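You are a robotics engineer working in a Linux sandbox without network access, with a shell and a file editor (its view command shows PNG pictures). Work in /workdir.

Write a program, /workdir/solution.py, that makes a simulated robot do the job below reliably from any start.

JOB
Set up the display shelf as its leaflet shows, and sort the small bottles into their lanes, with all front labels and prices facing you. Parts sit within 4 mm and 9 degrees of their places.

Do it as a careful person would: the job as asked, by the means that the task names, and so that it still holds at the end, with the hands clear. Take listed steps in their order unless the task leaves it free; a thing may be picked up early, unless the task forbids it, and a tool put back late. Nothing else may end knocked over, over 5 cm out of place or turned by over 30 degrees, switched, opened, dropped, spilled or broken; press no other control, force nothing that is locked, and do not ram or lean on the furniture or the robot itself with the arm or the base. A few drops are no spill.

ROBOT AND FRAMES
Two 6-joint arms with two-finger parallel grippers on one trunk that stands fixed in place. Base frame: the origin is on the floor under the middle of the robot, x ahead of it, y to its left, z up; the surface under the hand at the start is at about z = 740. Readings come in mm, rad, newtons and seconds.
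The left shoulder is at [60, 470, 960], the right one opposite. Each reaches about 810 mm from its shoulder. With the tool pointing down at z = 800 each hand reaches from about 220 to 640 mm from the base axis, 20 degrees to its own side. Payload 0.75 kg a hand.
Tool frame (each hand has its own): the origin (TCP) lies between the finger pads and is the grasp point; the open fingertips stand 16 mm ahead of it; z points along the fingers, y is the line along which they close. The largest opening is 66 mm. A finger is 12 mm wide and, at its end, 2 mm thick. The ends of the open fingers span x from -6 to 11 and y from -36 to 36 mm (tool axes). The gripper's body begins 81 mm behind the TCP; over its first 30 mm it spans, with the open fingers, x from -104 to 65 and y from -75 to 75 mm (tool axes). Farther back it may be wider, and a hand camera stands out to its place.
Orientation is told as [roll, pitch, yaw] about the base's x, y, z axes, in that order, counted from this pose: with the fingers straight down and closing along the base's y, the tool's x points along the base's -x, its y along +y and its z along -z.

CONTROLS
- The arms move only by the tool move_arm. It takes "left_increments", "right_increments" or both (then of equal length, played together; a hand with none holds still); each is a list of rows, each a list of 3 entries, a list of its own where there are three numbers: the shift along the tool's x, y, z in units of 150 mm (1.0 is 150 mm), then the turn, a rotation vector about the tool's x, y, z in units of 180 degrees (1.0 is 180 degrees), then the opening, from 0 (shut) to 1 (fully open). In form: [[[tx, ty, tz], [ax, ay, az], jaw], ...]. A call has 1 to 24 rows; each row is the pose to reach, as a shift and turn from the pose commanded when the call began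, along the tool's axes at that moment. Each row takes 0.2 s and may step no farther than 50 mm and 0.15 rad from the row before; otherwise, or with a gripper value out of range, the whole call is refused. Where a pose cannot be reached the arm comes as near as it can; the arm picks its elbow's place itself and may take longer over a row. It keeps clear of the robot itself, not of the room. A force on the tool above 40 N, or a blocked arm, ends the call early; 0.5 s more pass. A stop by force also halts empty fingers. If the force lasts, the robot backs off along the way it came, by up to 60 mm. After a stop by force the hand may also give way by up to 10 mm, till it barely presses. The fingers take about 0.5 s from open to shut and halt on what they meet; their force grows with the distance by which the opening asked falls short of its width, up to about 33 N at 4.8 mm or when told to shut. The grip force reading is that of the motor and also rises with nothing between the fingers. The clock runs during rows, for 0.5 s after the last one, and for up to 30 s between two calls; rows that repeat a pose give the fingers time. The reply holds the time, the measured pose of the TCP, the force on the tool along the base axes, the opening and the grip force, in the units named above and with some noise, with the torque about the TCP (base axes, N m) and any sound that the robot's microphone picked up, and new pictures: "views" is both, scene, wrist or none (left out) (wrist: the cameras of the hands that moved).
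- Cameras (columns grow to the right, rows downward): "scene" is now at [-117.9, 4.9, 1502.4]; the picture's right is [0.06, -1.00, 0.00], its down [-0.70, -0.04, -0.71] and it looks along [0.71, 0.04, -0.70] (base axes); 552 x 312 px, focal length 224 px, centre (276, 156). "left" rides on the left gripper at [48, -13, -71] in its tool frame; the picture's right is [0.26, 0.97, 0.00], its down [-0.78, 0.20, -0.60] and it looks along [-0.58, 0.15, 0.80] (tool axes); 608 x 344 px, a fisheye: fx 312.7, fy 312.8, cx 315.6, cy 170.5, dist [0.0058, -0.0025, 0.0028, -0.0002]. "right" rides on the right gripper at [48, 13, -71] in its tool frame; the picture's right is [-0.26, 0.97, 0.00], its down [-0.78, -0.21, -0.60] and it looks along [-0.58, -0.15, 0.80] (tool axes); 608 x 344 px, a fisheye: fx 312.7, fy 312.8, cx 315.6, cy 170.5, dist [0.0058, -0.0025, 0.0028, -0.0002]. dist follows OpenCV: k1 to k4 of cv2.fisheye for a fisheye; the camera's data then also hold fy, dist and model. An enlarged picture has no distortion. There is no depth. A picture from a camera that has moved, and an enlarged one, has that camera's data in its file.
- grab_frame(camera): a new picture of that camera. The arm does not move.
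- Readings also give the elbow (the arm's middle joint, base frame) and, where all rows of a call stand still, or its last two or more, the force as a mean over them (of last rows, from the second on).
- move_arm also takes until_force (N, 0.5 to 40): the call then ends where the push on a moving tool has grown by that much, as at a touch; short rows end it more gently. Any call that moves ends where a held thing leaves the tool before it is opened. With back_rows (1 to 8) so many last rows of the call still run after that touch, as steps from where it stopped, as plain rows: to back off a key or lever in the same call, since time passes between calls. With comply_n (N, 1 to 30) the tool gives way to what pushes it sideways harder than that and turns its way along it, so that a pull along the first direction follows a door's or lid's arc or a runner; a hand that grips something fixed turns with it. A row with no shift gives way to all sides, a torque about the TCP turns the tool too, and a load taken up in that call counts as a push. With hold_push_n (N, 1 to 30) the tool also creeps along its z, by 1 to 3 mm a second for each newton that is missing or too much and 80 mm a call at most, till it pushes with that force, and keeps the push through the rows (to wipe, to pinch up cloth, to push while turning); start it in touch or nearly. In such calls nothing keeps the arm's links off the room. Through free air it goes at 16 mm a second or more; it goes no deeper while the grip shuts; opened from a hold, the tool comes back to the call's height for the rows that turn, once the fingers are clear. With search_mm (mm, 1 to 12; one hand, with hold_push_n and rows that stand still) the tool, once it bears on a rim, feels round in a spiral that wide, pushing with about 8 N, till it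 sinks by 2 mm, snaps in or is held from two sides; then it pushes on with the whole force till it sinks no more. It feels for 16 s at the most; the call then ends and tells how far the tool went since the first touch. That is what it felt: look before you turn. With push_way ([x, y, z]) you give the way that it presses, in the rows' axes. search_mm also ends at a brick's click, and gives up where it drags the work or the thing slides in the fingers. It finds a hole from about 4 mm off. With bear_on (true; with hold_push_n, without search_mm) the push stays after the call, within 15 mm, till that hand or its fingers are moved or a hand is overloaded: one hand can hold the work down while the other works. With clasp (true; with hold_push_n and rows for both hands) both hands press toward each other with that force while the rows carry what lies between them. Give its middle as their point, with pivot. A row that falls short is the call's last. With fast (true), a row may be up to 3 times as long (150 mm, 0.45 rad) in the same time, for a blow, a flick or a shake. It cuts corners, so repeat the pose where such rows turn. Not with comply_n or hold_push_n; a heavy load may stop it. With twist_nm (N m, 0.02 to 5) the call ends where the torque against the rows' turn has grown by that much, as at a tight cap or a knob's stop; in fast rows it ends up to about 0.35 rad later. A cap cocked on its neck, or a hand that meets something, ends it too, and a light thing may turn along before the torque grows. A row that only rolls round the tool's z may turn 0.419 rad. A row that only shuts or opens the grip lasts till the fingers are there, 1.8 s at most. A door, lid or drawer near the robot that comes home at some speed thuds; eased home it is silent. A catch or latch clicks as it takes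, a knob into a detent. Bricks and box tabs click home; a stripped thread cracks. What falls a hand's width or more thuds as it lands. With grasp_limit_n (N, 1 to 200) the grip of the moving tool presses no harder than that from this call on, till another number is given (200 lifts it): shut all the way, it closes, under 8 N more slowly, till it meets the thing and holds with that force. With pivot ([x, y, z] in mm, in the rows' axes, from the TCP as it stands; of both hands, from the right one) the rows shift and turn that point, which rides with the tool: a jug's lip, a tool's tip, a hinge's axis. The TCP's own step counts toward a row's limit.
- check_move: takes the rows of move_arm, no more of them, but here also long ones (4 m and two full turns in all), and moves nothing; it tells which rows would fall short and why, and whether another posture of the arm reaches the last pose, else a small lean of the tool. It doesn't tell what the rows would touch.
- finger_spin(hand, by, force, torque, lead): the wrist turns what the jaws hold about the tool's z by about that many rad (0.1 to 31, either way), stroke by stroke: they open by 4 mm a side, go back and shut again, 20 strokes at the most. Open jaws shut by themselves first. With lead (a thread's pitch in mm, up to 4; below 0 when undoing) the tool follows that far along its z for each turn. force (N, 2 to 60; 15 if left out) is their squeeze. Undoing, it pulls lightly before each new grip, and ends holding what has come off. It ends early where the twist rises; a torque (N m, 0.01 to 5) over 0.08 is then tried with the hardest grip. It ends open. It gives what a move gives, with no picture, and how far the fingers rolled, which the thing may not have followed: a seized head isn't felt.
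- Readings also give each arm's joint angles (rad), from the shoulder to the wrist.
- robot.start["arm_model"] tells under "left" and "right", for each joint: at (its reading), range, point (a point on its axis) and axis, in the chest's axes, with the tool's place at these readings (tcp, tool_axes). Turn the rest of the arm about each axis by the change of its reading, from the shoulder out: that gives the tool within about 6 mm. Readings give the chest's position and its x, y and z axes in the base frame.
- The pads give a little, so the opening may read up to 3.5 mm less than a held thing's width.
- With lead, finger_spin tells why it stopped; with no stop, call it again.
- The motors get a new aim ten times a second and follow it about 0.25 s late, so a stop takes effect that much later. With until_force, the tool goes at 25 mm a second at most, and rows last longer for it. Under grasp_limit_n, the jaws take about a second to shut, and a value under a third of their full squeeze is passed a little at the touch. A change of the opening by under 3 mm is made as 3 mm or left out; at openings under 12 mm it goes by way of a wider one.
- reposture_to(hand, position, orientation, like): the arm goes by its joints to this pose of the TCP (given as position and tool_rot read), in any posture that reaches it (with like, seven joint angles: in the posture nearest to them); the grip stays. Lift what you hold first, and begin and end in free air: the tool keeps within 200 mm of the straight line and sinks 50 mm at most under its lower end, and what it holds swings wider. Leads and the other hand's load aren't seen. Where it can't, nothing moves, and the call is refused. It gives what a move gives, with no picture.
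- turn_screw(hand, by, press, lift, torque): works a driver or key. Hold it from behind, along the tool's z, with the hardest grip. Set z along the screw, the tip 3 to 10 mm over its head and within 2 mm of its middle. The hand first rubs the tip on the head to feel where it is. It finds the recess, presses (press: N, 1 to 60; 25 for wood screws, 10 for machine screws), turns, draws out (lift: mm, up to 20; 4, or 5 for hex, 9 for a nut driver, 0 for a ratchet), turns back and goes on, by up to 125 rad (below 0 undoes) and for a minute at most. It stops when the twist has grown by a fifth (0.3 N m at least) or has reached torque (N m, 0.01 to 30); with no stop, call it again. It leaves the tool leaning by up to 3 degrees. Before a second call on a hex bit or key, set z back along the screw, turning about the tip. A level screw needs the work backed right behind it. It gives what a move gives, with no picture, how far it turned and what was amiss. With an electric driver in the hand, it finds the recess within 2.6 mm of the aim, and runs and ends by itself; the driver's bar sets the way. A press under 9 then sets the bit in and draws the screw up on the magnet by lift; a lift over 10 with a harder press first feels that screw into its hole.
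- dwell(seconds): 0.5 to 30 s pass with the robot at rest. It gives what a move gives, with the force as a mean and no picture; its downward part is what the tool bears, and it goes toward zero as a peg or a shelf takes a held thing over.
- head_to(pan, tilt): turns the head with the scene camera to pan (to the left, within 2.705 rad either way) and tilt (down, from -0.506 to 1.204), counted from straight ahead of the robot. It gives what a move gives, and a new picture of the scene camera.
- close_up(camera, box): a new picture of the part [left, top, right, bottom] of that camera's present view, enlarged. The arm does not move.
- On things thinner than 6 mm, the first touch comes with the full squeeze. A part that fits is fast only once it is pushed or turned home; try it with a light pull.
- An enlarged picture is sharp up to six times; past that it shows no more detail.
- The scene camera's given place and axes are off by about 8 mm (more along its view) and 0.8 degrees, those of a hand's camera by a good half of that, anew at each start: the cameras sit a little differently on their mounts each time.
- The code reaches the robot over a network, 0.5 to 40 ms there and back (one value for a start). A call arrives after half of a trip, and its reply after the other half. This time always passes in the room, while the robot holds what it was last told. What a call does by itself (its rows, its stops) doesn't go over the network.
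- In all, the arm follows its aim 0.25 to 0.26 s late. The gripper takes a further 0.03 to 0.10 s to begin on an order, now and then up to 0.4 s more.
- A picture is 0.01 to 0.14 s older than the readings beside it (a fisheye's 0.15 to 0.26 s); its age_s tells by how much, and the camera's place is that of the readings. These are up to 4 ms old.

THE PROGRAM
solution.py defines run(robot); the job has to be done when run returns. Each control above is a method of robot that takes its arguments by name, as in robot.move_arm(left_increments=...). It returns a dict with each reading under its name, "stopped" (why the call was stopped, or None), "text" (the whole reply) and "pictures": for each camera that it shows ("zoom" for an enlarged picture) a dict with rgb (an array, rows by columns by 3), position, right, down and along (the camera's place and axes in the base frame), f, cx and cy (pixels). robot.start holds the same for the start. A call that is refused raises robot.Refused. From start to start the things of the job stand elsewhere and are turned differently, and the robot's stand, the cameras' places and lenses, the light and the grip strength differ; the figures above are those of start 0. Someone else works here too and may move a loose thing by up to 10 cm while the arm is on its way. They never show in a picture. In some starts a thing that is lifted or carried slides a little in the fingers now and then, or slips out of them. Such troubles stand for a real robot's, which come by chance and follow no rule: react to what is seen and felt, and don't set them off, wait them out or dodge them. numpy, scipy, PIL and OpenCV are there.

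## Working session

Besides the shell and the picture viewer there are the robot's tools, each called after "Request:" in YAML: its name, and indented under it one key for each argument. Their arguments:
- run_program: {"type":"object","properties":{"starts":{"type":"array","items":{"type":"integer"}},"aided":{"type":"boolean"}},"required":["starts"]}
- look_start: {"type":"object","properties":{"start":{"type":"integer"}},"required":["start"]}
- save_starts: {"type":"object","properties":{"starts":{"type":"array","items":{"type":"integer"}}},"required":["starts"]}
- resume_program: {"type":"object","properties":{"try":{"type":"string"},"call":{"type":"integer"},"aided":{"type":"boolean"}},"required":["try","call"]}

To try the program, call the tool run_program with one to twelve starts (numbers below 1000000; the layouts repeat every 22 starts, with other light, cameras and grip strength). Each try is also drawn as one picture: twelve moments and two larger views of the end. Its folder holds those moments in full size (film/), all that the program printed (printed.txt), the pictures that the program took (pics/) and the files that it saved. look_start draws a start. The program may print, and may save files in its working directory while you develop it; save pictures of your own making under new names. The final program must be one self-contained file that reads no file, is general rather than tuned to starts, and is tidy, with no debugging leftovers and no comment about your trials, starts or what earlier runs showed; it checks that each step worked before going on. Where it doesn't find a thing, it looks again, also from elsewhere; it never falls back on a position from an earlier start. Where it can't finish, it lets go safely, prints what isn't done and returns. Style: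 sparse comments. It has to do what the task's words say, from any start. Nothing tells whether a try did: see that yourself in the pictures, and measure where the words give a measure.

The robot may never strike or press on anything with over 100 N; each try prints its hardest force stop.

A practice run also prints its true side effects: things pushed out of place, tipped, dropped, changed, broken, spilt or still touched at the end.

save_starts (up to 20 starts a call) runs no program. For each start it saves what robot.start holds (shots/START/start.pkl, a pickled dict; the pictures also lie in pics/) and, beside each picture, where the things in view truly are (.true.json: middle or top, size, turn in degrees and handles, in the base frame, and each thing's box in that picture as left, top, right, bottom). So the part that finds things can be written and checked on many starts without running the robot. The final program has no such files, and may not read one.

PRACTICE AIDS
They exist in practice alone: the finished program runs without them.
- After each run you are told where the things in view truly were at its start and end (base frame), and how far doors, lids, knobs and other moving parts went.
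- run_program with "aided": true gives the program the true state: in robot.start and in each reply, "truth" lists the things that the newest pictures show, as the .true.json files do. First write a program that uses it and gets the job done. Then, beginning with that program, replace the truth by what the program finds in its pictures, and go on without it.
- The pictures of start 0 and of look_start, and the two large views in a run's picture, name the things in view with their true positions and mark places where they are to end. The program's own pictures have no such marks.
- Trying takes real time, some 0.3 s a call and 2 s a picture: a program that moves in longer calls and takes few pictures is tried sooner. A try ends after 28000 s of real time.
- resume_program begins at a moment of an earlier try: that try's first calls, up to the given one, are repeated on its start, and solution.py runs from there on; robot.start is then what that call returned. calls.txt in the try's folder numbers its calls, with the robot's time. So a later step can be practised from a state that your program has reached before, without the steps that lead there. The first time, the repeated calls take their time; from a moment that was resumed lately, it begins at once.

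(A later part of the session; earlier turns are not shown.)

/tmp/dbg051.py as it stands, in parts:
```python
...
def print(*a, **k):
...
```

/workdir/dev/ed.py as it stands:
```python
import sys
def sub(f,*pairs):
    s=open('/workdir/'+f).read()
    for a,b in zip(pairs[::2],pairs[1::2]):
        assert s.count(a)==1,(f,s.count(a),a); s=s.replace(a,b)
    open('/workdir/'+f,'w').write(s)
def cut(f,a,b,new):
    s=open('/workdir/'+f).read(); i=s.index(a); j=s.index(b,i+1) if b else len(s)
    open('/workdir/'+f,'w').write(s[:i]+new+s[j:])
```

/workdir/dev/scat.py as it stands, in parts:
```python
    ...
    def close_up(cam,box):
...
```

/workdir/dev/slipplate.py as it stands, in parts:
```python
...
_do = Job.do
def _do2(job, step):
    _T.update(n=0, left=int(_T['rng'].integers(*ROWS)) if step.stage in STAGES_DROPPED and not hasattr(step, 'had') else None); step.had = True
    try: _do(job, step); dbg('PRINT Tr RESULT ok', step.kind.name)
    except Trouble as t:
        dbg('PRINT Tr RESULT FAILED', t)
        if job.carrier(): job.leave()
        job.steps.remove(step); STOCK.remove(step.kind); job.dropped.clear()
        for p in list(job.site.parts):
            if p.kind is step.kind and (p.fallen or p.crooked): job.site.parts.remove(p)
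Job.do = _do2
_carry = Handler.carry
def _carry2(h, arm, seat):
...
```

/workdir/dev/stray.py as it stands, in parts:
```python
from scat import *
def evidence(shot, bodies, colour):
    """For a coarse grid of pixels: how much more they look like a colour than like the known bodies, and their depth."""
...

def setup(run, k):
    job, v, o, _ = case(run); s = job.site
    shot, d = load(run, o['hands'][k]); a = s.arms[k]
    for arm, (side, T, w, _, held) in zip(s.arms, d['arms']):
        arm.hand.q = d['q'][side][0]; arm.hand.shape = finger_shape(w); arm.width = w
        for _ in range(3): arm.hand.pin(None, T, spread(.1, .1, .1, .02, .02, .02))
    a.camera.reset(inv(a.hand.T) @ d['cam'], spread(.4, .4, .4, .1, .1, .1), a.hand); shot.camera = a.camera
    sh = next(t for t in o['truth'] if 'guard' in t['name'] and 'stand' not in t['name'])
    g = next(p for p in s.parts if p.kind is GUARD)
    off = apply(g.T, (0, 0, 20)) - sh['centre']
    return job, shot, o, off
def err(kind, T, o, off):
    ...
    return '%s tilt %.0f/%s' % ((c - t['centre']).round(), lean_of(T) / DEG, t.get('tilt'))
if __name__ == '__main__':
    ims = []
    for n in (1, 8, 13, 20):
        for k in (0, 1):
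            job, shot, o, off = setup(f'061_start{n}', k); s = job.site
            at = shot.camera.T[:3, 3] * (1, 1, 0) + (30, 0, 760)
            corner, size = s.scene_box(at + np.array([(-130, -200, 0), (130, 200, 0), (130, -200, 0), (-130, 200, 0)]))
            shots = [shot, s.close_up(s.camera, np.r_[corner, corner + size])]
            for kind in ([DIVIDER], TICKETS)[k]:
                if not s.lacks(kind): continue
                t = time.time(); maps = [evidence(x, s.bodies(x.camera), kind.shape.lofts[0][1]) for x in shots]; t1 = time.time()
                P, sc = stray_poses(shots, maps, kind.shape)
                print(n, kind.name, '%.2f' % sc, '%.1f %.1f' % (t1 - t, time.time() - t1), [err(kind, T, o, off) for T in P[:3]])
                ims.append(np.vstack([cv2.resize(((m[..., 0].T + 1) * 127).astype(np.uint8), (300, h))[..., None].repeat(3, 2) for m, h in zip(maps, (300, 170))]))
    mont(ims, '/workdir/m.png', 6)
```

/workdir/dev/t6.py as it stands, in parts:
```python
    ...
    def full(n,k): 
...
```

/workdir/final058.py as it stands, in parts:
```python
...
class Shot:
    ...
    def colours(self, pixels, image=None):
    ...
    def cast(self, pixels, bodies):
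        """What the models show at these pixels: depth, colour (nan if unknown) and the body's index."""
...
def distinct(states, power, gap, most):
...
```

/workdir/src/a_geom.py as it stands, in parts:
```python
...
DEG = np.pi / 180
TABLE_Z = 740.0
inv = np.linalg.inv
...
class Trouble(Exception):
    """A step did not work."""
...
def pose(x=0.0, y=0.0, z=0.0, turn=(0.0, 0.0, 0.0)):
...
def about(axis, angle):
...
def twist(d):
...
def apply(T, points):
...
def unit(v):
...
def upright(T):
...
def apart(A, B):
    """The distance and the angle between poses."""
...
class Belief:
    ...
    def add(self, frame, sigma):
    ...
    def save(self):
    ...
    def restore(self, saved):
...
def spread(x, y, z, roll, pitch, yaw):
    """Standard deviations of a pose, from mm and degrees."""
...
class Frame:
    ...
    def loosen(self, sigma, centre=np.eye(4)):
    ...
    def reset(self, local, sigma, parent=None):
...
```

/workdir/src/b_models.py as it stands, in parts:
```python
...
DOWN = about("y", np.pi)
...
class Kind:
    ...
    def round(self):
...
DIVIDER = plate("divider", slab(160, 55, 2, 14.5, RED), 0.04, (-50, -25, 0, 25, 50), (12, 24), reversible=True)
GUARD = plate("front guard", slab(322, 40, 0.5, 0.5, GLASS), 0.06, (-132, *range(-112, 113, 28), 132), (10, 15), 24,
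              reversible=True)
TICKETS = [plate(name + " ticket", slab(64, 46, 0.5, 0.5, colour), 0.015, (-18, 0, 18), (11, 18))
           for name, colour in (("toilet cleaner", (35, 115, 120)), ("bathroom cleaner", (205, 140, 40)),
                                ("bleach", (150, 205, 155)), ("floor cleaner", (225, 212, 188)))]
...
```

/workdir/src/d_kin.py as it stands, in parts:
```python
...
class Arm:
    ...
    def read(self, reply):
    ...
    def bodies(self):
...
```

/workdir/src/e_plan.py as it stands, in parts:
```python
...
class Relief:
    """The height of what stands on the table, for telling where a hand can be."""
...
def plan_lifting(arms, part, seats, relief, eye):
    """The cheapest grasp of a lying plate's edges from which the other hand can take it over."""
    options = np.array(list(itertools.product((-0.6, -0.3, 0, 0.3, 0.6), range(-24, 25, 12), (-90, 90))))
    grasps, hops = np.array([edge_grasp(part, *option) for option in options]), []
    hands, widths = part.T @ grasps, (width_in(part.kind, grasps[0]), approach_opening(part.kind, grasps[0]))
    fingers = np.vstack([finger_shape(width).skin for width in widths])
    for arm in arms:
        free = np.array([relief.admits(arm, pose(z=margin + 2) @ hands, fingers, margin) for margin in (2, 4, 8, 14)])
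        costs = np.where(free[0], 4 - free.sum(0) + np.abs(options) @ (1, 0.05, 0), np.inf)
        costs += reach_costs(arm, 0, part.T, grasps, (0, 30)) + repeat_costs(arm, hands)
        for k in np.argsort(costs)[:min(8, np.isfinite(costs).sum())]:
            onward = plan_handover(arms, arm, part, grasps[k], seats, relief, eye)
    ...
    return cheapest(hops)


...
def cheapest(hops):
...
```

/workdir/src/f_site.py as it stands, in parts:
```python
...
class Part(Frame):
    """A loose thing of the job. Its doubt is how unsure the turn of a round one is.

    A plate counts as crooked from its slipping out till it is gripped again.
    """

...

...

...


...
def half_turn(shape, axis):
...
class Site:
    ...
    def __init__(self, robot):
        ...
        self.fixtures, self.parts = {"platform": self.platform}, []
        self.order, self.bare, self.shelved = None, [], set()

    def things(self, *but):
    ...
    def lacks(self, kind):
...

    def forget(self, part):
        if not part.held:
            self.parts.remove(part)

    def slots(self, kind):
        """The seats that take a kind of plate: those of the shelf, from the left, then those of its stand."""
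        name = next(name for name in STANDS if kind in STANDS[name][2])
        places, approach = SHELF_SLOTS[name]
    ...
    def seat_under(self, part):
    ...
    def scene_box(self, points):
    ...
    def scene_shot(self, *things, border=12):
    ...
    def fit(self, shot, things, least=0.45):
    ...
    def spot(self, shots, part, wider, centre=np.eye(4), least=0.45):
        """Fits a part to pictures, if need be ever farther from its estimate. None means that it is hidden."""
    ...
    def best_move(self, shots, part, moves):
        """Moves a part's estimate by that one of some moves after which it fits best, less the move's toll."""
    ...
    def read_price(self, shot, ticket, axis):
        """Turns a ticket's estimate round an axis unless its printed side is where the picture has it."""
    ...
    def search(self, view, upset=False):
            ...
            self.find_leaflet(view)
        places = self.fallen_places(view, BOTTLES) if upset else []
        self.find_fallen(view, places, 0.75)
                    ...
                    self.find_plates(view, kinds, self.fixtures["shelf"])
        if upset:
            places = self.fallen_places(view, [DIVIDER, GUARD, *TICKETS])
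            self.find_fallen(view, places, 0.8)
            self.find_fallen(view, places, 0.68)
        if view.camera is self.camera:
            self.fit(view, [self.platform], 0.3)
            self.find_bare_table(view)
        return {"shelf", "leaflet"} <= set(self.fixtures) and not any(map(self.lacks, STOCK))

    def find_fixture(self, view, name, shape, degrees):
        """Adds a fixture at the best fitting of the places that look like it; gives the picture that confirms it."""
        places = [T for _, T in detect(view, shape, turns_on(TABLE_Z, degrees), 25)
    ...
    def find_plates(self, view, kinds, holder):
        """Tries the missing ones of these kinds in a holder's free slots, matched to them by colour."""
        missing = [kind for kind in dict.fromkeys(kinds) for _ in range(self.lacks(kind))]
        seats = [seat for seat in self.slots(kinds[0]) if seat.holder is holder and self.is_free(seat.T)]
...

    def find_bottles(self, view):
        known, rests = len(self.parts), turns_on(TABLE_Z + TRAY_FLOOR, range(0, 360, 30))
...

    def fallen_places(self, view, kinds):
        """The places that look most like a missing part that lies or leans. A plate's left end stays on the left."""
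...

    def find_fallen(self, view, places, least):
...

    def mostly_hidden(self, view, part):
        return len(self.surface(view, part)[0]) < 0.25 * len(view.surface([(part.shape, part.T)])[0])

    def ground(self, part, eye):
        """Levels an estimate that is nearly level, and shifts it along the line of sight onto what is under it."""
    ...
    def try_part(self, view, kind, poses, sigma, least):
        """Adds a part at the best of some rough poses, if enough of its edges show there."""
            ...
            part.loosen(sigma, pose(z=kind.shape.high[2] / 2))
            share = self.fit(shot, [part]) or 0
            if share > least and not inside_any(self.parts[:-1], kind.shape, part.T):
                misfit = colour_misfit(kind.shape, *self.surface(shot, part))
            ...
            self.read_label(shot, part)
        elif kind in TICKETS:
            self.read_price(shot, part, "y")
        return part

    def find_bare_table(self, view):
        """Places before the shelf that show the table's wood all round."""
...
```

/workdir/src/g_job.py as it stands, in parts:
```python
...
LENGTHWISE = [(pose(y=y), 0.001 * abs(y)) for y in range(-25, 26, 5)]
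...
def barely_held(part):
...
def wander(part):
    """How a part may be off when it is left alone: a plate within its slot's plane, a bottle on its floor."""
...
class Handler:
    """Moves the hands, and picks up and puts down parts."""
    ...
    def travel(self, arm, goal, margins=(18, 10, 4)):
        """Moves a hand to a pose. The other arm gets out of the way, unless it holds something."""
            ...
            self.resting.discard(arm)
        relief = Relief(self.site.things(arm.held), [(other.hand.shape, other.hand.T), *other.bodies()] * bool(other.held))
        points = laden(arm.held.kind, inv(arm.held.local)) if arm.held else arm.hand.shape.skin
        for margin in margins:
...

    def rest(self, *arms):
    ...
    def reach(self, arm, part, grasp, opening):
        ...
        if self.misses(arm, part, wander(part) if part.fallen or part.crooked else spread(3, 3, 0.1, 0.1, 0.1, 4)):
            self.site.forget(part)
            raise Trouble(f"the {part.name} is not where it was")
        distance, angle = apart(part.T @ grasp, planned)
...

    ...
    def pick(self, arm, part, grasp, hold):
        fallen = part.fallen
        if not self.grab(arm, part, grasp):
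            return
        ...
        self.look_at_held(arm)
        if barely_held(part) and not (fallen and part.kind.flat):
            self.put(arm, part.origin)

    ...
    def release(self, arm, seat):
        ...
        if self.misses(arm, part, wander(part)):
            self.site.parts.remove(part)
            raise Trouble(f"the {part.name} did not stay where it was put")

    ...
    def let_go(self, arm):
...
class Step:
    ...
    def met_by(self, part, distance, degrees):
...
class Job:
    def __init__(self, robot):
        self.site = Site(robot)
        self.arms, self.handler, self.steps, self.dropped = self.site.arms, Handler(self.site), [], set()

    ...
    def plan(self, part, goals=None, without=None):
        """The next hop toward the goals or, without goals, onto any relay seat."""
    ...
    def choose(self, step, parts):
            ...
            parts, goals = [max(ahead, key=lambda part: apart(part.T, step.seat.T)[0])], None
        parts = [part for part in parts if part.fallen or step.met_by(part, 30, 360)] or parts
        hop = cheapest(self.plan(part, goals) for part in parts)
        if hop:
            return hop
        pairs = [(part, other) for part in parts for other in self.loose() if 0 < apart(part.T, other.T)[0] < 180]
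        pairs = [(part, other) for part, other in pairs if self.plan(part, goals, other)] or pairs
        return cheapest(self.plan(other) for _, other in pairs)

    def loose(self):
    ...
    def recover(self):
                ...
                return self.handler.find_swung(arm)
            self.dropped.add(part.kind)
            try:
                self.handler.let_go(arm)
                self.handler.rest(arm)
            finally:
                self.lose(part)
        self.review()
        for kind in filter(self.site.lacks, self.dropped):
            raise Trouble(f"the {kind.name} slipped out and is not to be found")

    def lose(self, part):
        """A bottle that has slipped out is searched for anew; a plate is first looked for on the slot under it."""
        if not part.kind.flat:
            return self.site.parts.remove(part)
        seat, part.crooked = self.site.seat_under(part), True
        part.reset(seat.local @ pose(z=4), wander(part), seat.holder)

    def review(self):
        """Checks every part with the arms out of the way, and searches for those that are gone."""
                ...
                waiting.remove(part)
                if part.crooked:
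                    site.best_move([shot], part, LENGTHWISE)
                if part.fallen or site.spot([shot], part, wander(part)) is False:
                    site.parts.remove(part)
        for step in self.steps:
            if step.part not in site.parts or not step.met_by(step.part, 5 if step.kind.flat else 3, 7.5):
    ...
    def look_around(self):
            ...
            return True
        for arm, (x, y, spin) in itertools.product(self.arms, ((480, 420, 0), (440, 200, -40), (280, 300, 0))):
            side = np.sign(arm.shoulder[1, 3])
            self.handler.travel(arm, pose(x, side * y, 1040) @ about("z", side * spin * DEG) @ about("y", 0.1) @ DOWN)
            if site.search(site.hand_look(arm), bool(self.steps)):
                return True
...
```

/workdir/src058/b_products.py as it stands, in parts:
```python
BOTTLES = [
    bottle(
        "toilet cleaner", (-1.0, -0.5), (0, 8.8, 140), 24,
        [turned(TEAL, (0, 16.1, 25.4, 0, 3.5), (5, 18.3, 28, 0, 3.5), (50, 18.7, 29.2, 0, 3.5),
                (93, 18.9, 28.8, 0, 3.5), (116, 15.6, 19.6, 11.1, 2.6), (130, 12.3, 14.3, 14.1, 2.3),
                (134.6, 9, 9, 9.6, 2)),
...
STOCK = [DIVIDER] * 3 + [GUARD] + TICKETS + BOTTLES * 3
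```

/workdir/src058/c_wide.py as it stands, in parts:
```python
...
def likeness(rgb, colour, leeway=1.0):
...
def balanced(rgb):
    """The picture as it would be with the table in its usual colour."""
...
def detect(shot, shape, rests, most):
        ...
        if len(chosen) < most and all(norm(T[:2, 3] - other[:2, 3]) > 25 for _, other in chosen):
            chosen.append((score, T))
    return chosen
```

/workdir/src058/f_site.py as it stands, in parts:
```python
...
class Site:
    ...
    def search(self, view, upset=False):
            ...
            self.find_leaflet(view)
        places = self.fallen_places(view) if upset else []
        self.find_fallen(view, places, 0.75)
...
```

```bash
cd /workdir/dev; python3 - <<'EOF'
from ed import *
sub('src/c_wide.py','''            chosen.append((score, T))
    return chosen
''','''            chosen.append((score, T))
    return chosen


def evidence(shot, bodies, colour):
    """For every other pixel: how much more it looks like a colour than like the known bodies, and their depth."""
    pixels = 2 * np.indices(shot.size // 2).transpose(1, 2, 0)
    depth, known, _ = shot.cast(pixels.reshape(-1, 2), bodies)
    seen = shot.colours(pixels, balanced(shot.smooth)).reshape(-1, 3)
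    odds = likeness(seen, 0.85 * np.array(colour)) - np.nan_to_num(likeness(seen, known), nan=0.5)
    return np.pad(np.c_[odds, depth].reshape(pixels.shape), ((1, 1), (1, 1), (0, 0)))


def stray_poses(shots, charts, shape):
    """Poses in which a plate fills out the evidence in all pictures, best first. Its left end is on the left."""
    rng, size, first, eye = np.random.default_rng(3), shape.high - shape.low, shots[0], shots[0].camera.T
    grid = np.mgrid[0:1, -1:1:9j, -1:1:5j].reshape(3, -1).T
    rim = grid[np.abs(grid).max(1) == 1]
    face = np.vstack([grid * (size / 2 - 2), rim * (size / 2 + 3)])
    weights = np.r_[np.full(len(grid), 1 / len(grid)), np.full(len(rim), -0.6 / len(rim))]
    odds = charts[0][1:-1, 1:-1, 0].clip(1e-4) ** 2
    pixels = 2 * rng.choice(np.argwhere(odds), 12000, p=odds.ravel() / odds.sum())
    rays = np.c_[(pixels - first.centre) / first.f, np.ones(len(pixels))] @ eye[:3, :3].T
    drops = eye[2, 3] - TABLE_Z - rng.uniform(0, 55, len(rays))
    states = np.c_[eye[:3, 3] + rays * (drops / np.maximum(-rays[:, 2], 0.1))[:, None],
                   Rotation.from_euler("yz", rng.uniform(-1.6, 1.6, (len(rays), 2))).as_rotvec()]
    scale = np.r_[1, 1, 1, 3 / size[[1, 2, 1]]]
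    for reach in 8 * 0.85 ** np.arange(16):
        turns = Rotation.from_rotvec(states[:, 3:]).as_matrix()
        points = face @ turns.transpose(0, 2, 1) + states[:, None, :3]
        scores = -0.05 * (TABLE_Z - points[:, :len(grid), 2].min(1)).clip(0) - 9 * (turns[:, 1, 1] < 0)
        for shot, chart in zip(shots, charts):
            seen = apply(inv(shot.camera.T), points)
            u, v = (shot.pixels(seen) / 2 + 1.5).astype(int).clip(0, np.array(chart.shape[:2]) - 1).transpose(2, 0, 1)
            facing = np.abs((turns[..., 0] * unit(states[:, :3] - shot.camera.T[:3, 3])).sum(1))
            scores += np.sqrt(facing + 0.1) * ((chart[u, v, 0] * (seen[..., 2] < chart[u, v, 1] + 6)) @ weights)
        best = distinct(states[np.argsort(-scores)[:600]], np.diag(scale ** -2), 2 * reach + 8, 20)
        parents = best[(len(best) * rng.random(2000) ** 2).astype(int)]
        states = np.vstack([best, parents + reach * scale * rng.normal(size=parents.shape)])
    return [twist(state) @ pose(z=-size[2] / 2) for state in best[:4]]
''')
s=open('stray.py').read()
s='from scat import *\n'+s[s.index('def setup'):s.index("if __name__")]+'''
if __name__ == '__main__':
    ims = []
    for n in map(int, sys.argv[1:]):
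        for k in (0, 1):
            job, shot, o, off = setup(f'061_start{n}', k); s = job.site
            at = shot.camera.T[:3, 3] * (1, 1, 0) + (30, 0, 760)
            corner, size = s.scene_box(at + np.array([(-130, -200, 0), (130, 200, 0), (130, -200, 0), (-130, 200, 0)]))
            shots = [shot, s.close_up(s.camera, np.r_[corner, corner + size])]
            for kind in ([DIVIDER] * 2, TICKETS)[k]:
                if not s.lacks(kind): continue
                t = time.time(); maps = [evidence(x, s.bodies(x.camera), kind.shape.lofts[0][1]) for x in shots]
                P = stray_poses(shots, maps, kind.shape); print(n, kind.name, '%.1f' % (time.time() - t))
                part = Part(s.belief, kind, P[0], np.zeros(6)); s.parts.append(part); start = s.belief.save(); best = (0, None)
                for T0 in P[:3]:
                  for T in [T0, T0 @ half_turn(kind.shape, 'y')][:1 + (kind is DIVIDER)]:
                    part.reset(T, np.zeros(6)); part.loosen(spread(4, 4, 4, 4, 9, 4), pose(z=kind.shape.high[2] / 2))
                    two = [shot, s.scene_shot(part, border=25)]
                    sh = [s.fit(x, [part]) or 0 for x in two]
                    print('    ', err(kind, T, o, off), '->', np.round(sh, 2), err(kind, part.T, o, off))
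                    if sum(sh) > best[0]: best = sum(sh), s.belief.save()
                    s.belief.restore(start)
                if best[0] > 1.2: s.belief.restore(best[1])
                else: s.parts.remove(part)
'''
open('stray.py','w').write(s)
EOF
python3 stray.py 1 8 > /tmp/a.txt & python3 stray.py 13 20 > /tmp/b.txt; wait; cat /tmp/a.txt /tmp/b.txt
```

```text
1 divider 0.8
     [ 2. -1. -4.] tilt 121/47 -> [0.71 0.71] [-0. -2. -2.] tilt 129/47
     [ 2. -1. -4.] tilt 59/47 -> [0.81 0.74] [-0. -1. -1.] tilt 41/47
     [ 2. -1. -1.] tilt 52/47 -> [0.81 0.79] [-0. -1. -1.] tilt 42/47
     [ 2. -1. -1.] tilt 128/47 -> [0.67 0.65] [-0. -2. -2.] tilt 138/47
     [ 0. -1.  4.] tilt 136/47 -> [0.71 0.64] [-0. -2. -1.] tilt 139/47
     [ 0. -1.  4.] tilt 44/47 -> [0.81 0.75] [-0. -1. -1.] tilt 41/47
1 divider 0.9
     [ 0. -2. -0.] tilt 11/0 -> [0.82 0.79] [ 1. -0. -1.] tilt 2/0
     [ 0. -2. -0.] tilt 169/0 -> [0.8  0.55] [ 1. -2. -7.] tilt 176/0
     [-11.  17.  14.] tilt 75/47 -> [0.33 0.52] [-10.  11.  11.] tilt 66/47
     [-11.  17.  14.] tilt 105/47 -> [0.49 0.48] [-12.   5.   7.] tilt 102/47
     [-4.  2. 11.] tilt 106/47 -> [0.62 0.24] [ 2.  3. 12.] tilt 106/47
     [-4.  2. 11.] tilt 74/47 -> [0.65 0.21] [ 2.  4. 11.] tilt 70/47
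1 toilet cleaner ticket 0.8
     [ 1. -2.  2.] tilt 80/82 -> [0.9  0.88] [ 1. -2.  0.] tilt 83/82
     [ 2. -1. -0.] tilt 100/82 -> [0.89 0.91] [ 1. -2. -0.] tilt 97/82
1 bathroom cleaner ticket 0.8
     [-1. -1.  1.] tilt 89/90 -> [0.99 0.92] [ 1. -1. -2.] tilt 91/90
     [-0. -2.  1.] tilt 91/90 -> [0.99 0.91] [ 1. -1. -2.] tilt 89/90
1 bleach ticket 0.9
     [ 0. -2. 10.] tilt 174/0 -> [0.9  0.93] [ 2. -2. -1.] tilt 179/0
     [ -0. -18. -29.] tilt 83/0 -> [0.   0.93] [ -2. -16. -30.] tilt 101/0
     [ 1. -1. -1.] tilt 11/0 -> [0.84 0.95] [ 0. -2. -1.] tilt 5/0
8 divider 1.0
     [-1.  0.  2.] tilt 85/87 -> [0.94 0.9 ] [ 0.  1. -0.] tilt 87/87
     [-1.  0.  2.] tilt 95/87 -> [0.88 0.77] [-1.  0.  1.] tilt 94/87
     [-2. -1.  2.] tilt 94/87 -> [0.88 0.77] [-1.  0.  0.] tilt 94/87
     [-2. -1.  2.] tilt 86/87 -> [0.94 0.9 ] [ 0.  1. -0.] tilt 86/87
8 divider 0.8
     [-1.  0.  3.] tilt 174/0 -> [0.88 0.81] [-1.  1.  1.] tilt 180/0
     [-1.  0.  3.] tilt 6/0 -> [0.93 0.91] [-1.  1.  1.] tilt 0/0
     [-2.  2.  3.] tilt 5/0 -> [0.94 0.91] [-1.  1.  1.] tilt 0/0
     [-2.  2.  3.] tilt 175/0 -> [0.88 0.81] [-1.  0.  1.] tilt 180/0
8 toilet cleaner ticket 0.9
     [1. 1. 1.] tilt 86/90 -> [0.97 0.96] [ 1. -1. -1.] tilt 90/90
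     [ 2. -0.  1.] tilt 94/90 -> [0.97 0.8 ] [ 1. -1. -2.] tilt 94/90
8 bathroom cleaner ticket 0.9
     [-0.  1. -0.] tilt 6/0 -> [0.93 0.95] [ 0. -0. -1.] tilt 0/0
     [1. 0. 4.] tilt 167/0 -> [0.9  0.96] [ 1. -0. -1.] tilt 180/0
     [-1.  0.  4.] tilt 170/0 -> [0.92 0.95] [ 1. -0. -1.] tilt 180/0
8 bleach ticket 0.9
     [2. 0. 2.] tilt 112/116 -> [0.88 0.75] [ 3. -0.  0.] tilt 113/116
     [ 2. -1. -1.] tilt 71/116 -> [0.87 0.73] [ 3. -0.  0.] tilt 67/116
8 floor cleaner ticket 0.8
     [ 1. -1. -1.] tilt 91/90 -> [0.97 0.96] [ 2. -0. -2.] tilt 90/90
     [ 1. -1. -1.] tilt 89/90 -> [0.97 0.96] [ 2. -0. -2.] tilt 90/90
     [-7.  1. 11.] tilt 91/90 -> [0.93 0.97] [ 2. -1. -2.] tilt 90/90
13 divider 0.8
     [ -7. -71.  -7.] tilt 45/0 -> [0.51 0.12] [-10. -69.  -5.] tilt 36/0
     [ -7. -71.  -7.] tilt 135/0 -> [0.64 0.11] [-13. -70.  -5.] tilt 141/0
     [  5. -63. -12.] tilt 66/0 -> [0.35 0.13] [  5. -63. -12.] tilt 66/0
     [  5. -63. -12.] tilt 114/0 -> [0.34 0.12] [  5. -63. -12.] tilt 114/0
     [-10. -62. -17.] tilt 68/0 -> [0.4  0.15] [-10. -62. -17.] tilt 68/0
     [-10. -62. -17.] tilt 112/0 -> [0.48 0.09] [-19. -63. -16.] tilt 120/0
13 divider 0.8
     [ -7. -71.  -7.] tilt 45/0 -> [0.51 0.12] [-10. -69.  -5.] tilt 36/0
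     [ -7. -71.  -7.] tilt 135/0 -> [0.64 0.11] [-13. -70.  -5.] tilt 141/0
     [  5. -63. -12.] tilt 66/0 -> [0.35 0.13] [  5. -63. -12.] tilt 66/0
     [  5. -63. -12.] tilt 114/0 -> [0.34 0.12] [  5. -63. -12.] tilt 114/0
     [-10. -62. -17.] tilt 68/0 -> [0.4  0.15] [-10. -62. -17.] tilt 68/0
     [-10. -62. -17.] tilt 112/0 -> [0.48 0.09] [-19. -63. -16.] tilt 120/0
13 toilet cleaner ticket 0.9
     [-0. -1.  2.] tilt 93/90 -> [0.89 0.77] [-0. -2. -1.] tilt 89/90
     [-1. -2.  2.] tilt 87/90 -> [0.87 0.79] [-1. -2. -0.] tilt 91/90
     [-11.   0.  11.] tilt 41/90 -> [0.65 0.38] [-10.   1.  12.] tilt 34/90
13 bathroom cleaner ticket 1.1
     [-1. -1. -0.] tilt 85/85 -> [0.97 0.94] [ 0. -1. -1.] tilt 85/85
     [-1. -1.  0.] tilt 94/85 -> [0.97 0.95] [ 0. -1. -1.] tilt 95/85
13 bleach ticket 0.8
     [-1.  0.  3.] tilt 88/90 -> [0.92 0.89] [-1. -1.  1.] tilt 91/90
     [-1.  0.  3.] tilt 93/90 -> [0.91 0.89] [-1. -1.  1.] tilt 89/90
13 floor cleaner ticket 0.8
     [ 1. -2. -0.] tilt 90/90 -> [0.93 0.88] [-0. -2. -0.] tilt 90/90
     [-1. -1.  2.] tilt 88/90 -> [0.93 0.88] [-0. -2. -0.] tilt 90/90
20 divider 0.9
     [ -2.   7. -10.] tilt 97/49 -> [0.76 0.58] [ 1.  3. -7.] tilt 116/49
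     [ -2.   7. -10.] tilt 83/49 -> [0.63 0.85] [ 6.  2. -6.] tilt 52/49
     [-4.  5. -9.] tilt 85/49 -> [0.78 0.64] [ -1.   5. -14.] tilt 83/49
     [-4.  5. -9.] tilt 95/49 -> [0.75 0.55] [ -3.   5. -14.] tilt 89/49
     [-2. -4. 10.] tilt 64/49 -> [0.73 0.45] [-3.  2.  5.] tilt 75/49
     [-2. -4. 10.] tilt 116/49 -> [0.68 0.4 ] [-2.  2.  7.] tilt 108/49
20 divider 0.9
     [0. 1. 2.] tilt 5/0 -> [0.82 0.94] [2. 2. 0.] tilt 1/0
     [0. 1. 2.] tilt 175/0 -> [0.81 0.88] [1. 1. 1.] tilt 178/0
     [-10.   3.  -6.] tilt 108/49 -> [0.83 0.56] [ -3.   4. -14.] tilt 91/49
     [-10.   3.  -6.] tilt 72/49 -> [0.78 0.55] [ -3.   5. -14.] tilt 89/49
     [  6. -16.  -5.] tilt 110/12 -> [0.74 0.43] [ -3.   5. -13.] tilt 92/49
     [  6. -16.  -5.] tilt 70/12 -> [0.71 0.59] [ -3.   5. -14.] tilt 89/49
20 toilet cleaner ticket 0.8
     [-3.  2.  4.] tilt 73/69 -> [0.84 0.83] [-3.  3.  3.] tilt 69/69
     [-2.  1. -0.] tilt 117/69 -> [0.86 0.83] [-3.  2.  2.] tilt 110/69
     [-1.  9.  5.] tilt 117/69 -> [0.85 0.48] [-2.  5.  4.] tilt 109/69
20 bathroom cleaner ticket 0.9
     [-2.  2.  1.] tilt 88/90 -> [0.97 0.97] [-1.  2. -1.] tilt 91/90
     [-2.  2.  2.] tilt 94/90 -> [0.98 0.97] [-0.  2. -1.] tilt 89/90
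20 bleach ticket 0.9
     [ 36.   7. -12.] tilt 63/17 -> [0.77 0.82] [ 37.   7. -19.] tilt 70/17
     [ 36.   7. -11.] tilt 118/17 -> [0.74 0.76] [ 36.   7. -19.] tilt 111/17
     [10. 20. 31.] tilt 86/17 -> [0.73 0.51] [11. 25. 32.] tilt 89/17
```

```bash
cd /workdir/dev; python3 - <<'EOF'
from ed import *
old=open('/workdir/src058/f_site.py').read()
a=old.index('    def fallen_places'); b=old.index('    def mostly_hidden')
cut('src/f_site.py','    def fallen_places','    def mostly_hidden',old[a:b])
print(old[a:b])
sub('src/f_site.py',
'''        self.order, self.bare, self.shelved = None, [], set()
''','''        self.order, self.bare, self.shelved, self.lost = None, [], set(), {}
''',
'''    def forget(self, part):
        if not part.held:
            self.parts.remove(part)
''','''    def forget(self, part):
        """Gives up a part's estimate, unless it is in a hand. Where one that has fallen was is kept in mind."""
        if not part.held:
            self.parts.remove(part)
            if part.fallen or part.crooked:
                self.lost[part.kind] = part.T[:2, 3]
''',
'self.fallen_places(view, BOTTLES) if upset','self.fallen_places(view) if upset',
'''        if upset:
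            places = self.fallen_places(view, [DIVIDER, GUARD, *TICKETS])
            self.find_fallen(view, places, 0.8)
            self.find_fallen(view, places, 0.68)
        if view.camera is self.camera:
            self.fit(view, [self.platform], 0.3)
            self.find_bare_table(view)
''','''        if view.camera is self.camera:
            self.fit(view, [self.platform], 0.3)
            self.find_bare_table(view)
        elif upset:
            self.find_strays(view)
        self.lost = {kind: place for kind, place in self.lost.items() if self.lacks(kind)}
''',
'''for kind in dict.fromkeys(kinds) for _ in range(self.lacks(kind))]''',
'''for kind in dict.fromkeys(kinds) if kind not in self.lost for _ in range(self.lacks(kind))]''',
'''    def find_bottles(self, view):''','''    def find_strays(self, view):
        """Looks for missing plates, however they lie, in a hand's picture from above and in one of the head."""
        x, y, _ = view.camera.T[:3, 3]
        corner, size = self.scene_box(np.mgrid[x - 110:x + 220:2j, y - 260:y + 260:2j, 750:751].reshape(3, -1).T)
        for kind in (kind for kind in STOCK if kind.flat and self.lacks(kind)):
            shots = [view, self.close_up(self.camera, np.r_[corner, corner + size])]
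            charts = [evidence(shot, self.bodies(shot.camera), kind.shape.lofts[0][1]) for shot in shots]
            turns = [np.eye(4), half_turn(kind.shape, "y")][:1 + (kind is DIVIDER)]
            poses = [T @ turn for T in stray_poses(shots, charts, kind.shape) for turn in turns]
            part = self.try_part(shots, kind, poses, spread(4, 4, 4, 4, 9, 4), 0.62)
            if part:
                part.crooked = True
            if part and kind in TICKETS:
                facing = max(shots, key=lambda shot: abs(unit(apply(inv(part.T), shot.camera.T[:3, 3]))[0]))
                self.read_price(facing, part, "y")

    def find_bottles(self, view):''',
)
EOF
grep -n "try_part" /workdir/src/*.py; grep -n STOCK /workdir/src/b_products.py
```

```text
    def fallen_places(self, view):
        """The places that look most like a missing bottle that lies or leans."""
        places = []
        for kind in filter(self.lacks, BOTTLES):
            shape = kind.shape
            leans = [about("y", lean * DEG) @ pose(z=-shape.high[2] / 2) for lean in np.linspace(-90, 90, 9) if lean]
            rests = [turn @ T for T in leans
                     for turn in turns_on(TABLE_Z - apply(T, shape.skin)[:, 2].min(), range(0, 360, 12))]
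            found = detect(view, shape, rests, 200)
            places += [(kind, T) for _, T in found if not inside_any(self.parts, shape, T)][:10]
        return places

    def find_fallen(self, view, places, least):
        for kind, T in places:
            if self.lacks(kind) and not inside_any(self.parts, kind.shape, T):
                poses = [T @ turn for turn in turns_on(0, (0,) if kind.round else range(0, 360, 90))]
                part = self.try_part(view, kind, poses, spread(9, 9, 9, 9, 9, 1 if kind.round else 20), least)
                if part and (lean_of(part.T) < 4 * DEG or self.mostly_hidden(view, part)):
                    self.parts.remove(part)
                elif part:
                    self.ground(part, view.camera.T[:3, 3])


/workdir/src/f_site.py:308:            part = self.try_part(shots, kind, poses, spread(4, 4, 4, 4, 9, 4), 0.62)
/workdir/src/f_site.py:322:                    self.try_part(view, kind, poses, spread(7, 7, 0.5, 0.02, 0.02, 1 if kind.round else 18), least)
/workdir/src/f_site.py:336:            self.try_part(view, part.kind, [part.T @ turn for turn in turns], spread(4, 4, 0.5, 0.02, 0.02, 6), 0.5)
/workdir/src/f_site.py:354:                part = self.try_part(view, kind, poses, spread(9, 9, 9, 9, 9, 1 if kind.round else 20), least)
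/workdir/src/f_site.py:379:    def try_part(self, view, kind, poses, sigma, least):
36:STOCK = [DIVIDER] * 3 + [GUARD] + TICKETS + BOTTLES * 3
```

```bash
cd /workdir/dev; python3 - <<'EOF'
from ed import *
sub('src/f_site.py',
'''            shots = [view, self.close_up(self.camera, np.r_[corner, corner + size])]
''','''            shots = [view, self.close_up(self.camera, np.r_[corner, corner + size])]
''',
'self.try_part(shots, kind, poses, spread(4, 4, 4, 4, 9, 4), 0.62)','self.try_part(view, kind, poses, spread(4, 4, 4, 4, 9, 4), 0.65, shots[1])',
'''    def try_part(self, view, kind, poses, sigma, least):
        """Adds a part at the best of some rough poses, if enough of its edges show there."""''',
'''    def try_part(self, view, kind, poses, sigma, least, *other_views):
        """Adds a part at the best of some rough poses, if enough of its edges show there."""''',
'''            share = self.fit(shot, [part]) or 0
            if share > least and not inside''','''            share = np.mean([self.fit(picture, [part]) or 0 for picture in (shot, *other_views)])
            if share > least and not inside''',
'''        elif kind in TICKETS:
            self.read_price(shot, part, "y")
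        return part''','''        return part''',
'''    A plate counts as crooked from its slipping out till it is gripped again.''','''    A plate counts as crooked from its leaving a slot or the fingers till it is gripped again.''')
sub('src/c_wide.py','- 9 * (turns[:, 1, 1] < 0)','- 9 * (turns[:, 1, 1] < 0) - 9 * (turns[:, 2, 2] < -0.1)')
sub('src/g_job.py',
'''        self.arms, self.handler, self.steps, self.dropped = self.site.arms, Handler(self.site), [], set()''',
'''        self.arms, self.handler, self.steps = self.site.arms, Handler(self.site), []''',
'''            self.dropped.add(part.kind)
            try:
                self.handler.let_go(arm)
                self.handler.rest(arm)
            finally:
                self.lose(part)
        self.review()
        for kind in filter(self.site.lacks, self.dropped):
            raise Trouble(f"the {kind.name} slipped out and is not to be found")

    def lose(self, part):
        """A bottle that has slipped out is searched for anew; a plate is first looked for on the slot under it."""
        if not part.kind.flat:
            return self.site.parts.remove(part)
        seat, part.crooked = self.site.seat_under(part), True
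        part.reset(seat.local @ pose(z=4), wander(part), seat.holder)
''','''            part.crooked = True
            try:
                self.handler.let_go(arm)
                self.handler.rest(arm)
            finally:
                self.site.forget(part)
        self.review()
        for kind in self.site.lost:
            raise Trouble(f"the {kind.name} has fallen and is not to be found")
''',
'''                if part.crooked:
                    site.best_move([shot], part, LENGTHWISE)
                if part.fallen or site.spot([shot], part, wander(part)) is False:
                    site.parts.remove(part)
''','''                if part.fallen or part.crooked or site.spot([shot], part, wander(part)) is False:
                    site.forget(part)
''',
'''        for arm, (x, y, spin) in itertools.product(self.arms, ((480, 420, 0), (440, 200, -40), (280, 300, 0))):
            side = np.sign(arm.shoulder[1, 3])
            self.handler.travel(arm, pose(x, side * y, 1040) @ about("z", side * spin * DEG) @ about("y", 0.1) @ DOWN)
''','''        spots = [(np.clip(x, 300, 460), np.copysign(np.clip(abs(y), 160, 420), y), 0) for x, y in site.lost.values()]
        for side in (1, -1):
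            spots += [(480, side * 420, 0), (440, side * 200, side * -40), (280, side * 300, 0)]
        for x, y, spin in spots:
            arm = self.arms[int(y < 0)]
            self.handler.travel(arm, pose(x, y, 1040) @ about("z", spin * DEG) @ about("y", 0.1) @ DOWN)
''',
'''        parts = [part for part in parts if part.fallen or step.met_by(part, 30, 360)] or parts
        hop = cheapest(self.plan(part, goals) for part in parts)
        if hop:
            return hop
        pairs = [(part, other) for part in parts for other in self.loose() if 0 < apart(part.T, other.T)[0] < 180]
        pairs = [(part, other) for part, other in pairs if self.plan(part, goals, other)] or pairs
        return cheapest(self.plan(other) for _, other in pairs)
''','''        parts = [part for part in parts if step.met_by(part, 30, 360)] or parts
        hop = (cheapest(self.plan(part, goals) for part in parts if part.fallen or part.crooked)
               or cheapest(self.plan(part, goals) for part in parts if not (part.fallen or part.crooked)))
        if hop:
            return hop
        pairs = [(part, other) for part in parts for other in self.loose() if 0 < apart(part.T, other.T)[0] < 180]
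        freeing = [other for part, other in pairs if self.plan(part, goals, other)]
        return cheapest(map(self.plan, freeing or [other for part, other in pairs if not part.kind.flat]))
''',
'''        fallen = part.fallen
        if not self.grab''','''        crooked = part.crooked
        if not self.grab''',
'if barely_held(part) and not (fallen and part.kind.flat):','if barely_held(part) and not crooked:',
'''        relief = Relief(self.site.things(arm.held), [(other.hand.shape, other.hand.T), *other.bodies()] * bool(other.held))
''','''        in_the_way = [(other.hand.shape, other.hand.T), *other.bodies()] if other.held else []
        relief = Relief(self.site.things(arm.held), in_the_way)
''',
'''            self.site.parts.remove(part)
            raise Trouble(f"the {part.name} did not stay''','''            self.site.forget(part)
            raise Trouble(f"the {part.name} did not stay''')
sub('src/e_plan.py','pose(z=margin + 2) @ hands','pose(z=margin + 3) @ hands')
EOF
cd ..; awk 'length>120' src/*.py; grep -n "crooked" src/*.py
```

```text
        scores = -0.05 * (TABLE_Z - points[:, :len(grid), 2].min(1)).clip(0) - 9 * (turns[:, 1, 1] < 0) - 9 * (turns[:, 2, 2] < -0.1)
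    """The hand's pose lifted till its fingertips are clear of a part; it draws back from a plate that is not upright."""
src/f_site.py:20:    A plate counts as crooked from its leaving a slot or the fingers till it is gripped again.
src/f_site.py:25:        self.kind, self.doubt, self.origin, self.crooked = kind, np.pi, None, False
src/f_site.py:82:            if part.fallen or part.crooked:
src/f_site.py:310:                part.crooked = True
src/g_job.py:24:        return spread(2, 6, 4, 2, 12, 0.8) if part.crooked else spread(0.3, 2, 2, 1.5, 0.7, 0.2)
src/g_job.py:159:        if self.misses(arm, part, wander(part) if part.fallen or part.crooked else spread(3, 3, 0.1, 0.1, 0.1, 4)):
src/g_job.py:208:        arm.held, part.origin, part.crooked = part, self.site.seat_under(part), False
src/g_job.py:214:        crooked = part.crooked
src/g_job.py:221:        if barely_held(part) and not crooked:
src/g_job.py:357:        return not part.crooked and any(sits(part, seat, distance, degrees) for seat in seats)
src/g_job.py:453:        hop = (cheapest(self.plan(part, goals) for part in parts if part.fallen or part.crooked)
src/g_job.py:454:               or cheapest(self.plan(part, goals) for part in parts if not (part.fallen or part.crooked)))
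src/g_job.py:518:            part.crooked = True
src/g_job.py:538:                if part.fallen or part.crooked or site.spot([shot], part, wander(part)) is False:
```

```bash
cd /workdir; sed -i 's/part\.fallen or part\.crooked/part.astray/g; s/not (part\.astray)/not part.astray/; s/\.crooked/.astray/g' src/*.py; sed -i 's/\.crooked/.astray/g' dev/slipplate.py; cd dev; python3 - <<'EOF'
from ed import *
sub('src/f_site.py',
'''    A plate counts as crooked from its leaving a slot or the fingers till it is gripped again.''','''    It is astray from its falling till it is gripped again.''',
'''                elif part:
                    self.ground(''','''                elif part:
                    part.astray = True
                    self.ground(''',
'''Where one that has fallen was is kept in mind."""''','''The last place of one that is astray is kept."""''')
sub('src/g_job.py',
'''        crooked = part.astray
''','''        off_its_slot = part.astray and part.kind.flat
''','and not crooked:','and not off_its_slot:',
'''"""The hand's pose lifted till its fingertips are clear of a part; it draws back from a plate that is not upright."""''',
'''"""The hand's pose lifted till its fingertips are clear of a part, or drawn back from a plate that leans."""''',
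'''        hop = (cheapest(self.plan(part, goals) for part in parts if part.astray)
               or cheapest(self.plan(part, goals) for part in parts if not part.astray))
        if hop:
            return hop
''','''        for astray in (True, False):
            hop = cheapest(self.plan(part, goals) for part in parts if part.astray == astray)
            if hop:
                return hop
''')
sub('src/c_wide.py','''        scores = -0.05 * (TABLE_Z - points[:, :len(grid), 2].min(1)).clip(0) - 9 * (turns[:, 1, 1] < 0) - 9 * (turns[:, 2, 2] < -0.1)
''','''        overturned = (turns[:, 1, 1] < 0) | (turns[:, 2, 2] < -0.1)
        scores = -0.05 * (TABLE_Z - points[:, :len(grid), 2].min(1)).clip(0) - 9 * overturned
''')
sub('dev/slipplate.py','job.dropped.clear()','job.site.lost.clear()',
'''def _do2(job, step):
''','''def _do2(job, step):
    if time.time() - _S['t0'] > 900: raise Trouble('dev time limit')
''',
'''_carry = Handler.carry''','''_adv = Handler.advance
def _adv2(h, hop):
    if time.time() - _S['t0'] > 1100: raise Trouble('dev time limit')
    return _adv(h, hop)
Handler.advance = _adv2
_la = Job.look_around
Job.look_around = lambda job: time.time() - _S['t0'] < 1100 and _la(job)
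_carry = Handler.carry''')
EOF
cd ..; awk 'length>120' src/*.py; ./build.sh dev/debug.py dev/slipplate.py; cat ev.sh sum.sh seg.sh
```

```text
2544 solution.py
#!/bin/bash
# ev.sh RUN [pattern]
grep -E "${2:-SEARCH|PICK|SLID|DONE|PRINT|TEXT|REVIEW|Trace|Error}" /workdir/runs/$1/log.txt | sed -E 's/ +/ /g; s/\[ /[/g; s/\. / /g; s/\.\]/]/g; s/ wall.*//' | cut -c1-${3:-170}
#!/bin/bash
cd /workdir; date; rm -rf runs/$1*/pics; for r in runs/$1*; do b=$(basename $r); echo "== $b picks $(grep -c PICK $r/log.txt) puts $(grep -c ' put' $r/log.txt)"; ./ev.sh $b "SEARCH|SLID|PRINT (Tr|St|No)|TEXT|REVIEW|Trace|Error" 200 | sed 's/ shelf \[.*//'; done
#!/bin/bash
# seg.sh RUN from to [grep -v pattern]
awk -v a=$2 -v b=$3 '{n=substr($1,2)+0} n>=a&&n<=b' /workdir/runs/$1/log.txt | grep -vE "${4:-zzz}" | sed -E 's/^\[([0-9]+) [0-9]+\]/\1/; s/ +/ /g; s/\[ /[/g; s/\. / /g; s/\.? ?\]/]/g; s/ wall.*//; s/ [0-9.]+s$//; s/-0([] ])/0\1/g; s/([[ -])0\./\1./g; s/ cleaner//; s/est-true/e/' | cut -c1-${5:-150}
```

Request:
run_program:
  starts: [2,9]
  aided: true

```text
start 2: the program ran to its end; ended at 938 s after 724 calls; force stops 0; side effects: none; picture: runs/062_start2/film.png
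truly, at the start (base frame, mm): lane divider middle [338.0, 462.0, 775.0], turned -89.0 degrees; lane divider middle [372.0, 462.0, 775.0], turned -89.0 degrees; lane divider middle [406.0, 463.0, 775.0], turned -89.0 degrees; front guard middle [637.0, 179.0, 768.0], turned -89.0 degrees; toilet cleaner ticket middle [383.0, -162.0, 771.0], turned -66.0 degrees; bathroom cleaner ticket middle [300.0, -95.0, 771.0], turned -66.0 degrees; bleach ticket middle [339.0, -182.0, 771.0], turned -66.0 degrees; floor cleaner ticket middle [343.0, -75.0, 771.0], turned -66.0 degrees; small bleach bottle middle [539.0, 603.0, 837.0], turned 43.0 degrees; small toilet cleaner bottle middle [529.0, 517.0, 829.0], turned -89.0 degrees; small floor cleaner bottle middle [518.0, 428.0, 829.0], turned 75.0 degrees; small bathroom cleaner bottle middle [617.0, 593.0, 829.0], turned -111.0 degrees; small toilet cleaner bottle middle [606.0, 505.0, 829.0], turned 98.0 degrees; small bleach bottle middle [596.0, 419.0, 837.0], turned -167.0 degrees; small bathroom cleaner bottle middle [546.0, -84.0, 829.0], turned 102.0 degrees; small floor cleaner bottle middle [554.0, -172.0, 829.0], turned -94.0 degrees
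truly, at the end (base frame, mm): lane divider middle [495.0, 86.0, 783.0], turned -180.0 degrees; lane divider middle [372.0, 413.0, 762.0], turned -89.0 degrees; lane divider middle [454.0, 438.0, 753.0], turned -97.0 degrees; front guard middle [637.0, 179.0, 768.0], turned -89.0 degrees; toilet cleaner ticket middle [383.0, 281.0, 779.0], turned -90.0 degrees; bathroom cleaner ticket middle [384.0, 203.0, 779.0], turned -90.0 degrees; bleach ticket middle [339.0, -181.0, 771.0], turned -65.0 degrees; floor cleaner ticket middle [343.0, -73.0, 771.0], turned -65.0 degrees; small bleach bottle middle [539.0, 603.0, 837.0], turned 43.0 degrees; small toilet cleaner bottle middle [529.0, 517.0, 829.0], turned -89.0 degrees; small floor cleaner bottle middle [518.0, 428.0, 829.0], turned 75.0 degrees; small bathroom cleaner bottle middle [617.0, 593.0, 829.0], turned -111.0 degrees; small toilet cleaner bottle middle [606.0, 505.0, 829.0], turned 98.0 degrees; small bleach bottle middle [596.0, 419.0, 837.0], turned -167.0 degrees; small bathroom cleaner bottle middle [546.0, -84.0, 829.0], turned 102.0 degrees; small floor cleaner bottle middle [554.0, -172.0, 829.0], turned -94.0 degrees
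Stopped: dev time limit.
Not done: the bleach ticket at lane 3, the floor cleaner ticket at lane 4.

start 9: the program ran to its end; ended at 1145 s after 800 calls; force stops 0; side effects: none; picture: runs/062_start9/film.png
truly, at the start (base frame, mm): lane divider middle [299.0, 365.0, 775.0], turned -77.0 degrees; lane divider middle [332.0, 373.0, 775.0], turned -77.0 degrees; lane divider middle [365.0, 381.0, 775.0], turned -77.0 degrees; front guard middle [652.0, 99.0, 768.0], turned -92.0 degrees; toilet cleaner ticket middle [435.0, -320.0, 771.0], turned -86.0 degrees; bathroom cleaner ticket middle [381.0, -227.0, 771.0], turned -86.0 degrees; bleach ticket middle [387.0, -323.0, 771.0], turned -86.0 degrees; floor cleaner ticket middle [429.0, -224.0, 771.0], turned -86.0 degrees; small bleach bottle middle [557.0, 515.0, 837.0], turned 52.0 degrees; small toilet cleaner bottle middle [559.0, 428.0, 829.0], turned -80.0 degrees; small floor cleaner bottle middle [562.0, 339.0, 829.0], turned 84.0 degrees; small bathroom cleaner bottle middle [635.0, 517.0, 829.0], turned -102.0 degrees; small toilet cleaner bottle middle [638.0, 428.0, 829.0], turned 107.0 degrees; small bleach bottle middle [640.0, 341.0, 837.0], turned -158.0 degrees; small bathroom cleaner bottle middle [553.0, -181.0, 829.0], turned 95.0 degrees; small floor cleaner bottle middle [551.0, -269.0, 829.0], turned -101.0 degrees
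truly, at the end (base frame, mm): lane divider middle [496.0, 143.0, 783.0], turned 0.0 degrees; lane divider middle [494.0, 65.0, 783.0], turned -180.0 degrees; lane divider middle [494.0, -13.0, 783.0], turned -180.0 degrees; front guard middle [652.0, 99.0, 768.0], turned -92.0 degrees; toilet cleaner ticket middle [383.0, 181.0, 779.0], turned -90.0 degrees; bathroom cleaner ticket middle [383.0, 103.0, 779.0], turned -90.0 degrees; bleach ticket middle [380.0, -141.0, 763.0], turned -92.0 degrees; floor cleaner ticket middle [429.0, -226.0, 771.0], turned -86.0 degrees; small bleach bottle middle [557.0, 515.0, 837.0], turned 52.0 degrees; small toilet cleaner bottle middle [559.0, 428.0, 829.0], turned -80.0 degrees; small floor cleaner bottle middle [562.0, 339.0, 829.0], turned 84.0 degrees; small bathroom cleaner bottle middle [635.0, 517.0, 829.0], turned -102.0 degrees; small toilet cleaner bottle middle [638.0, 428.0, 829.0], turned 107.0 degrees; small bleach bottle middle [640.0, 341.0, 837.0], turned -158.0 degrees; small bathroom cleaner bottle middle [553.0, -181.0, 829.0], turned 95.0 degrees; small floor cleaner bottle middle [551.0, -269.0, 829.0], turned -101.0 degrees
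Stopped: dev time limit.
Not done: the floor cleaner ticket at lane 4.
```

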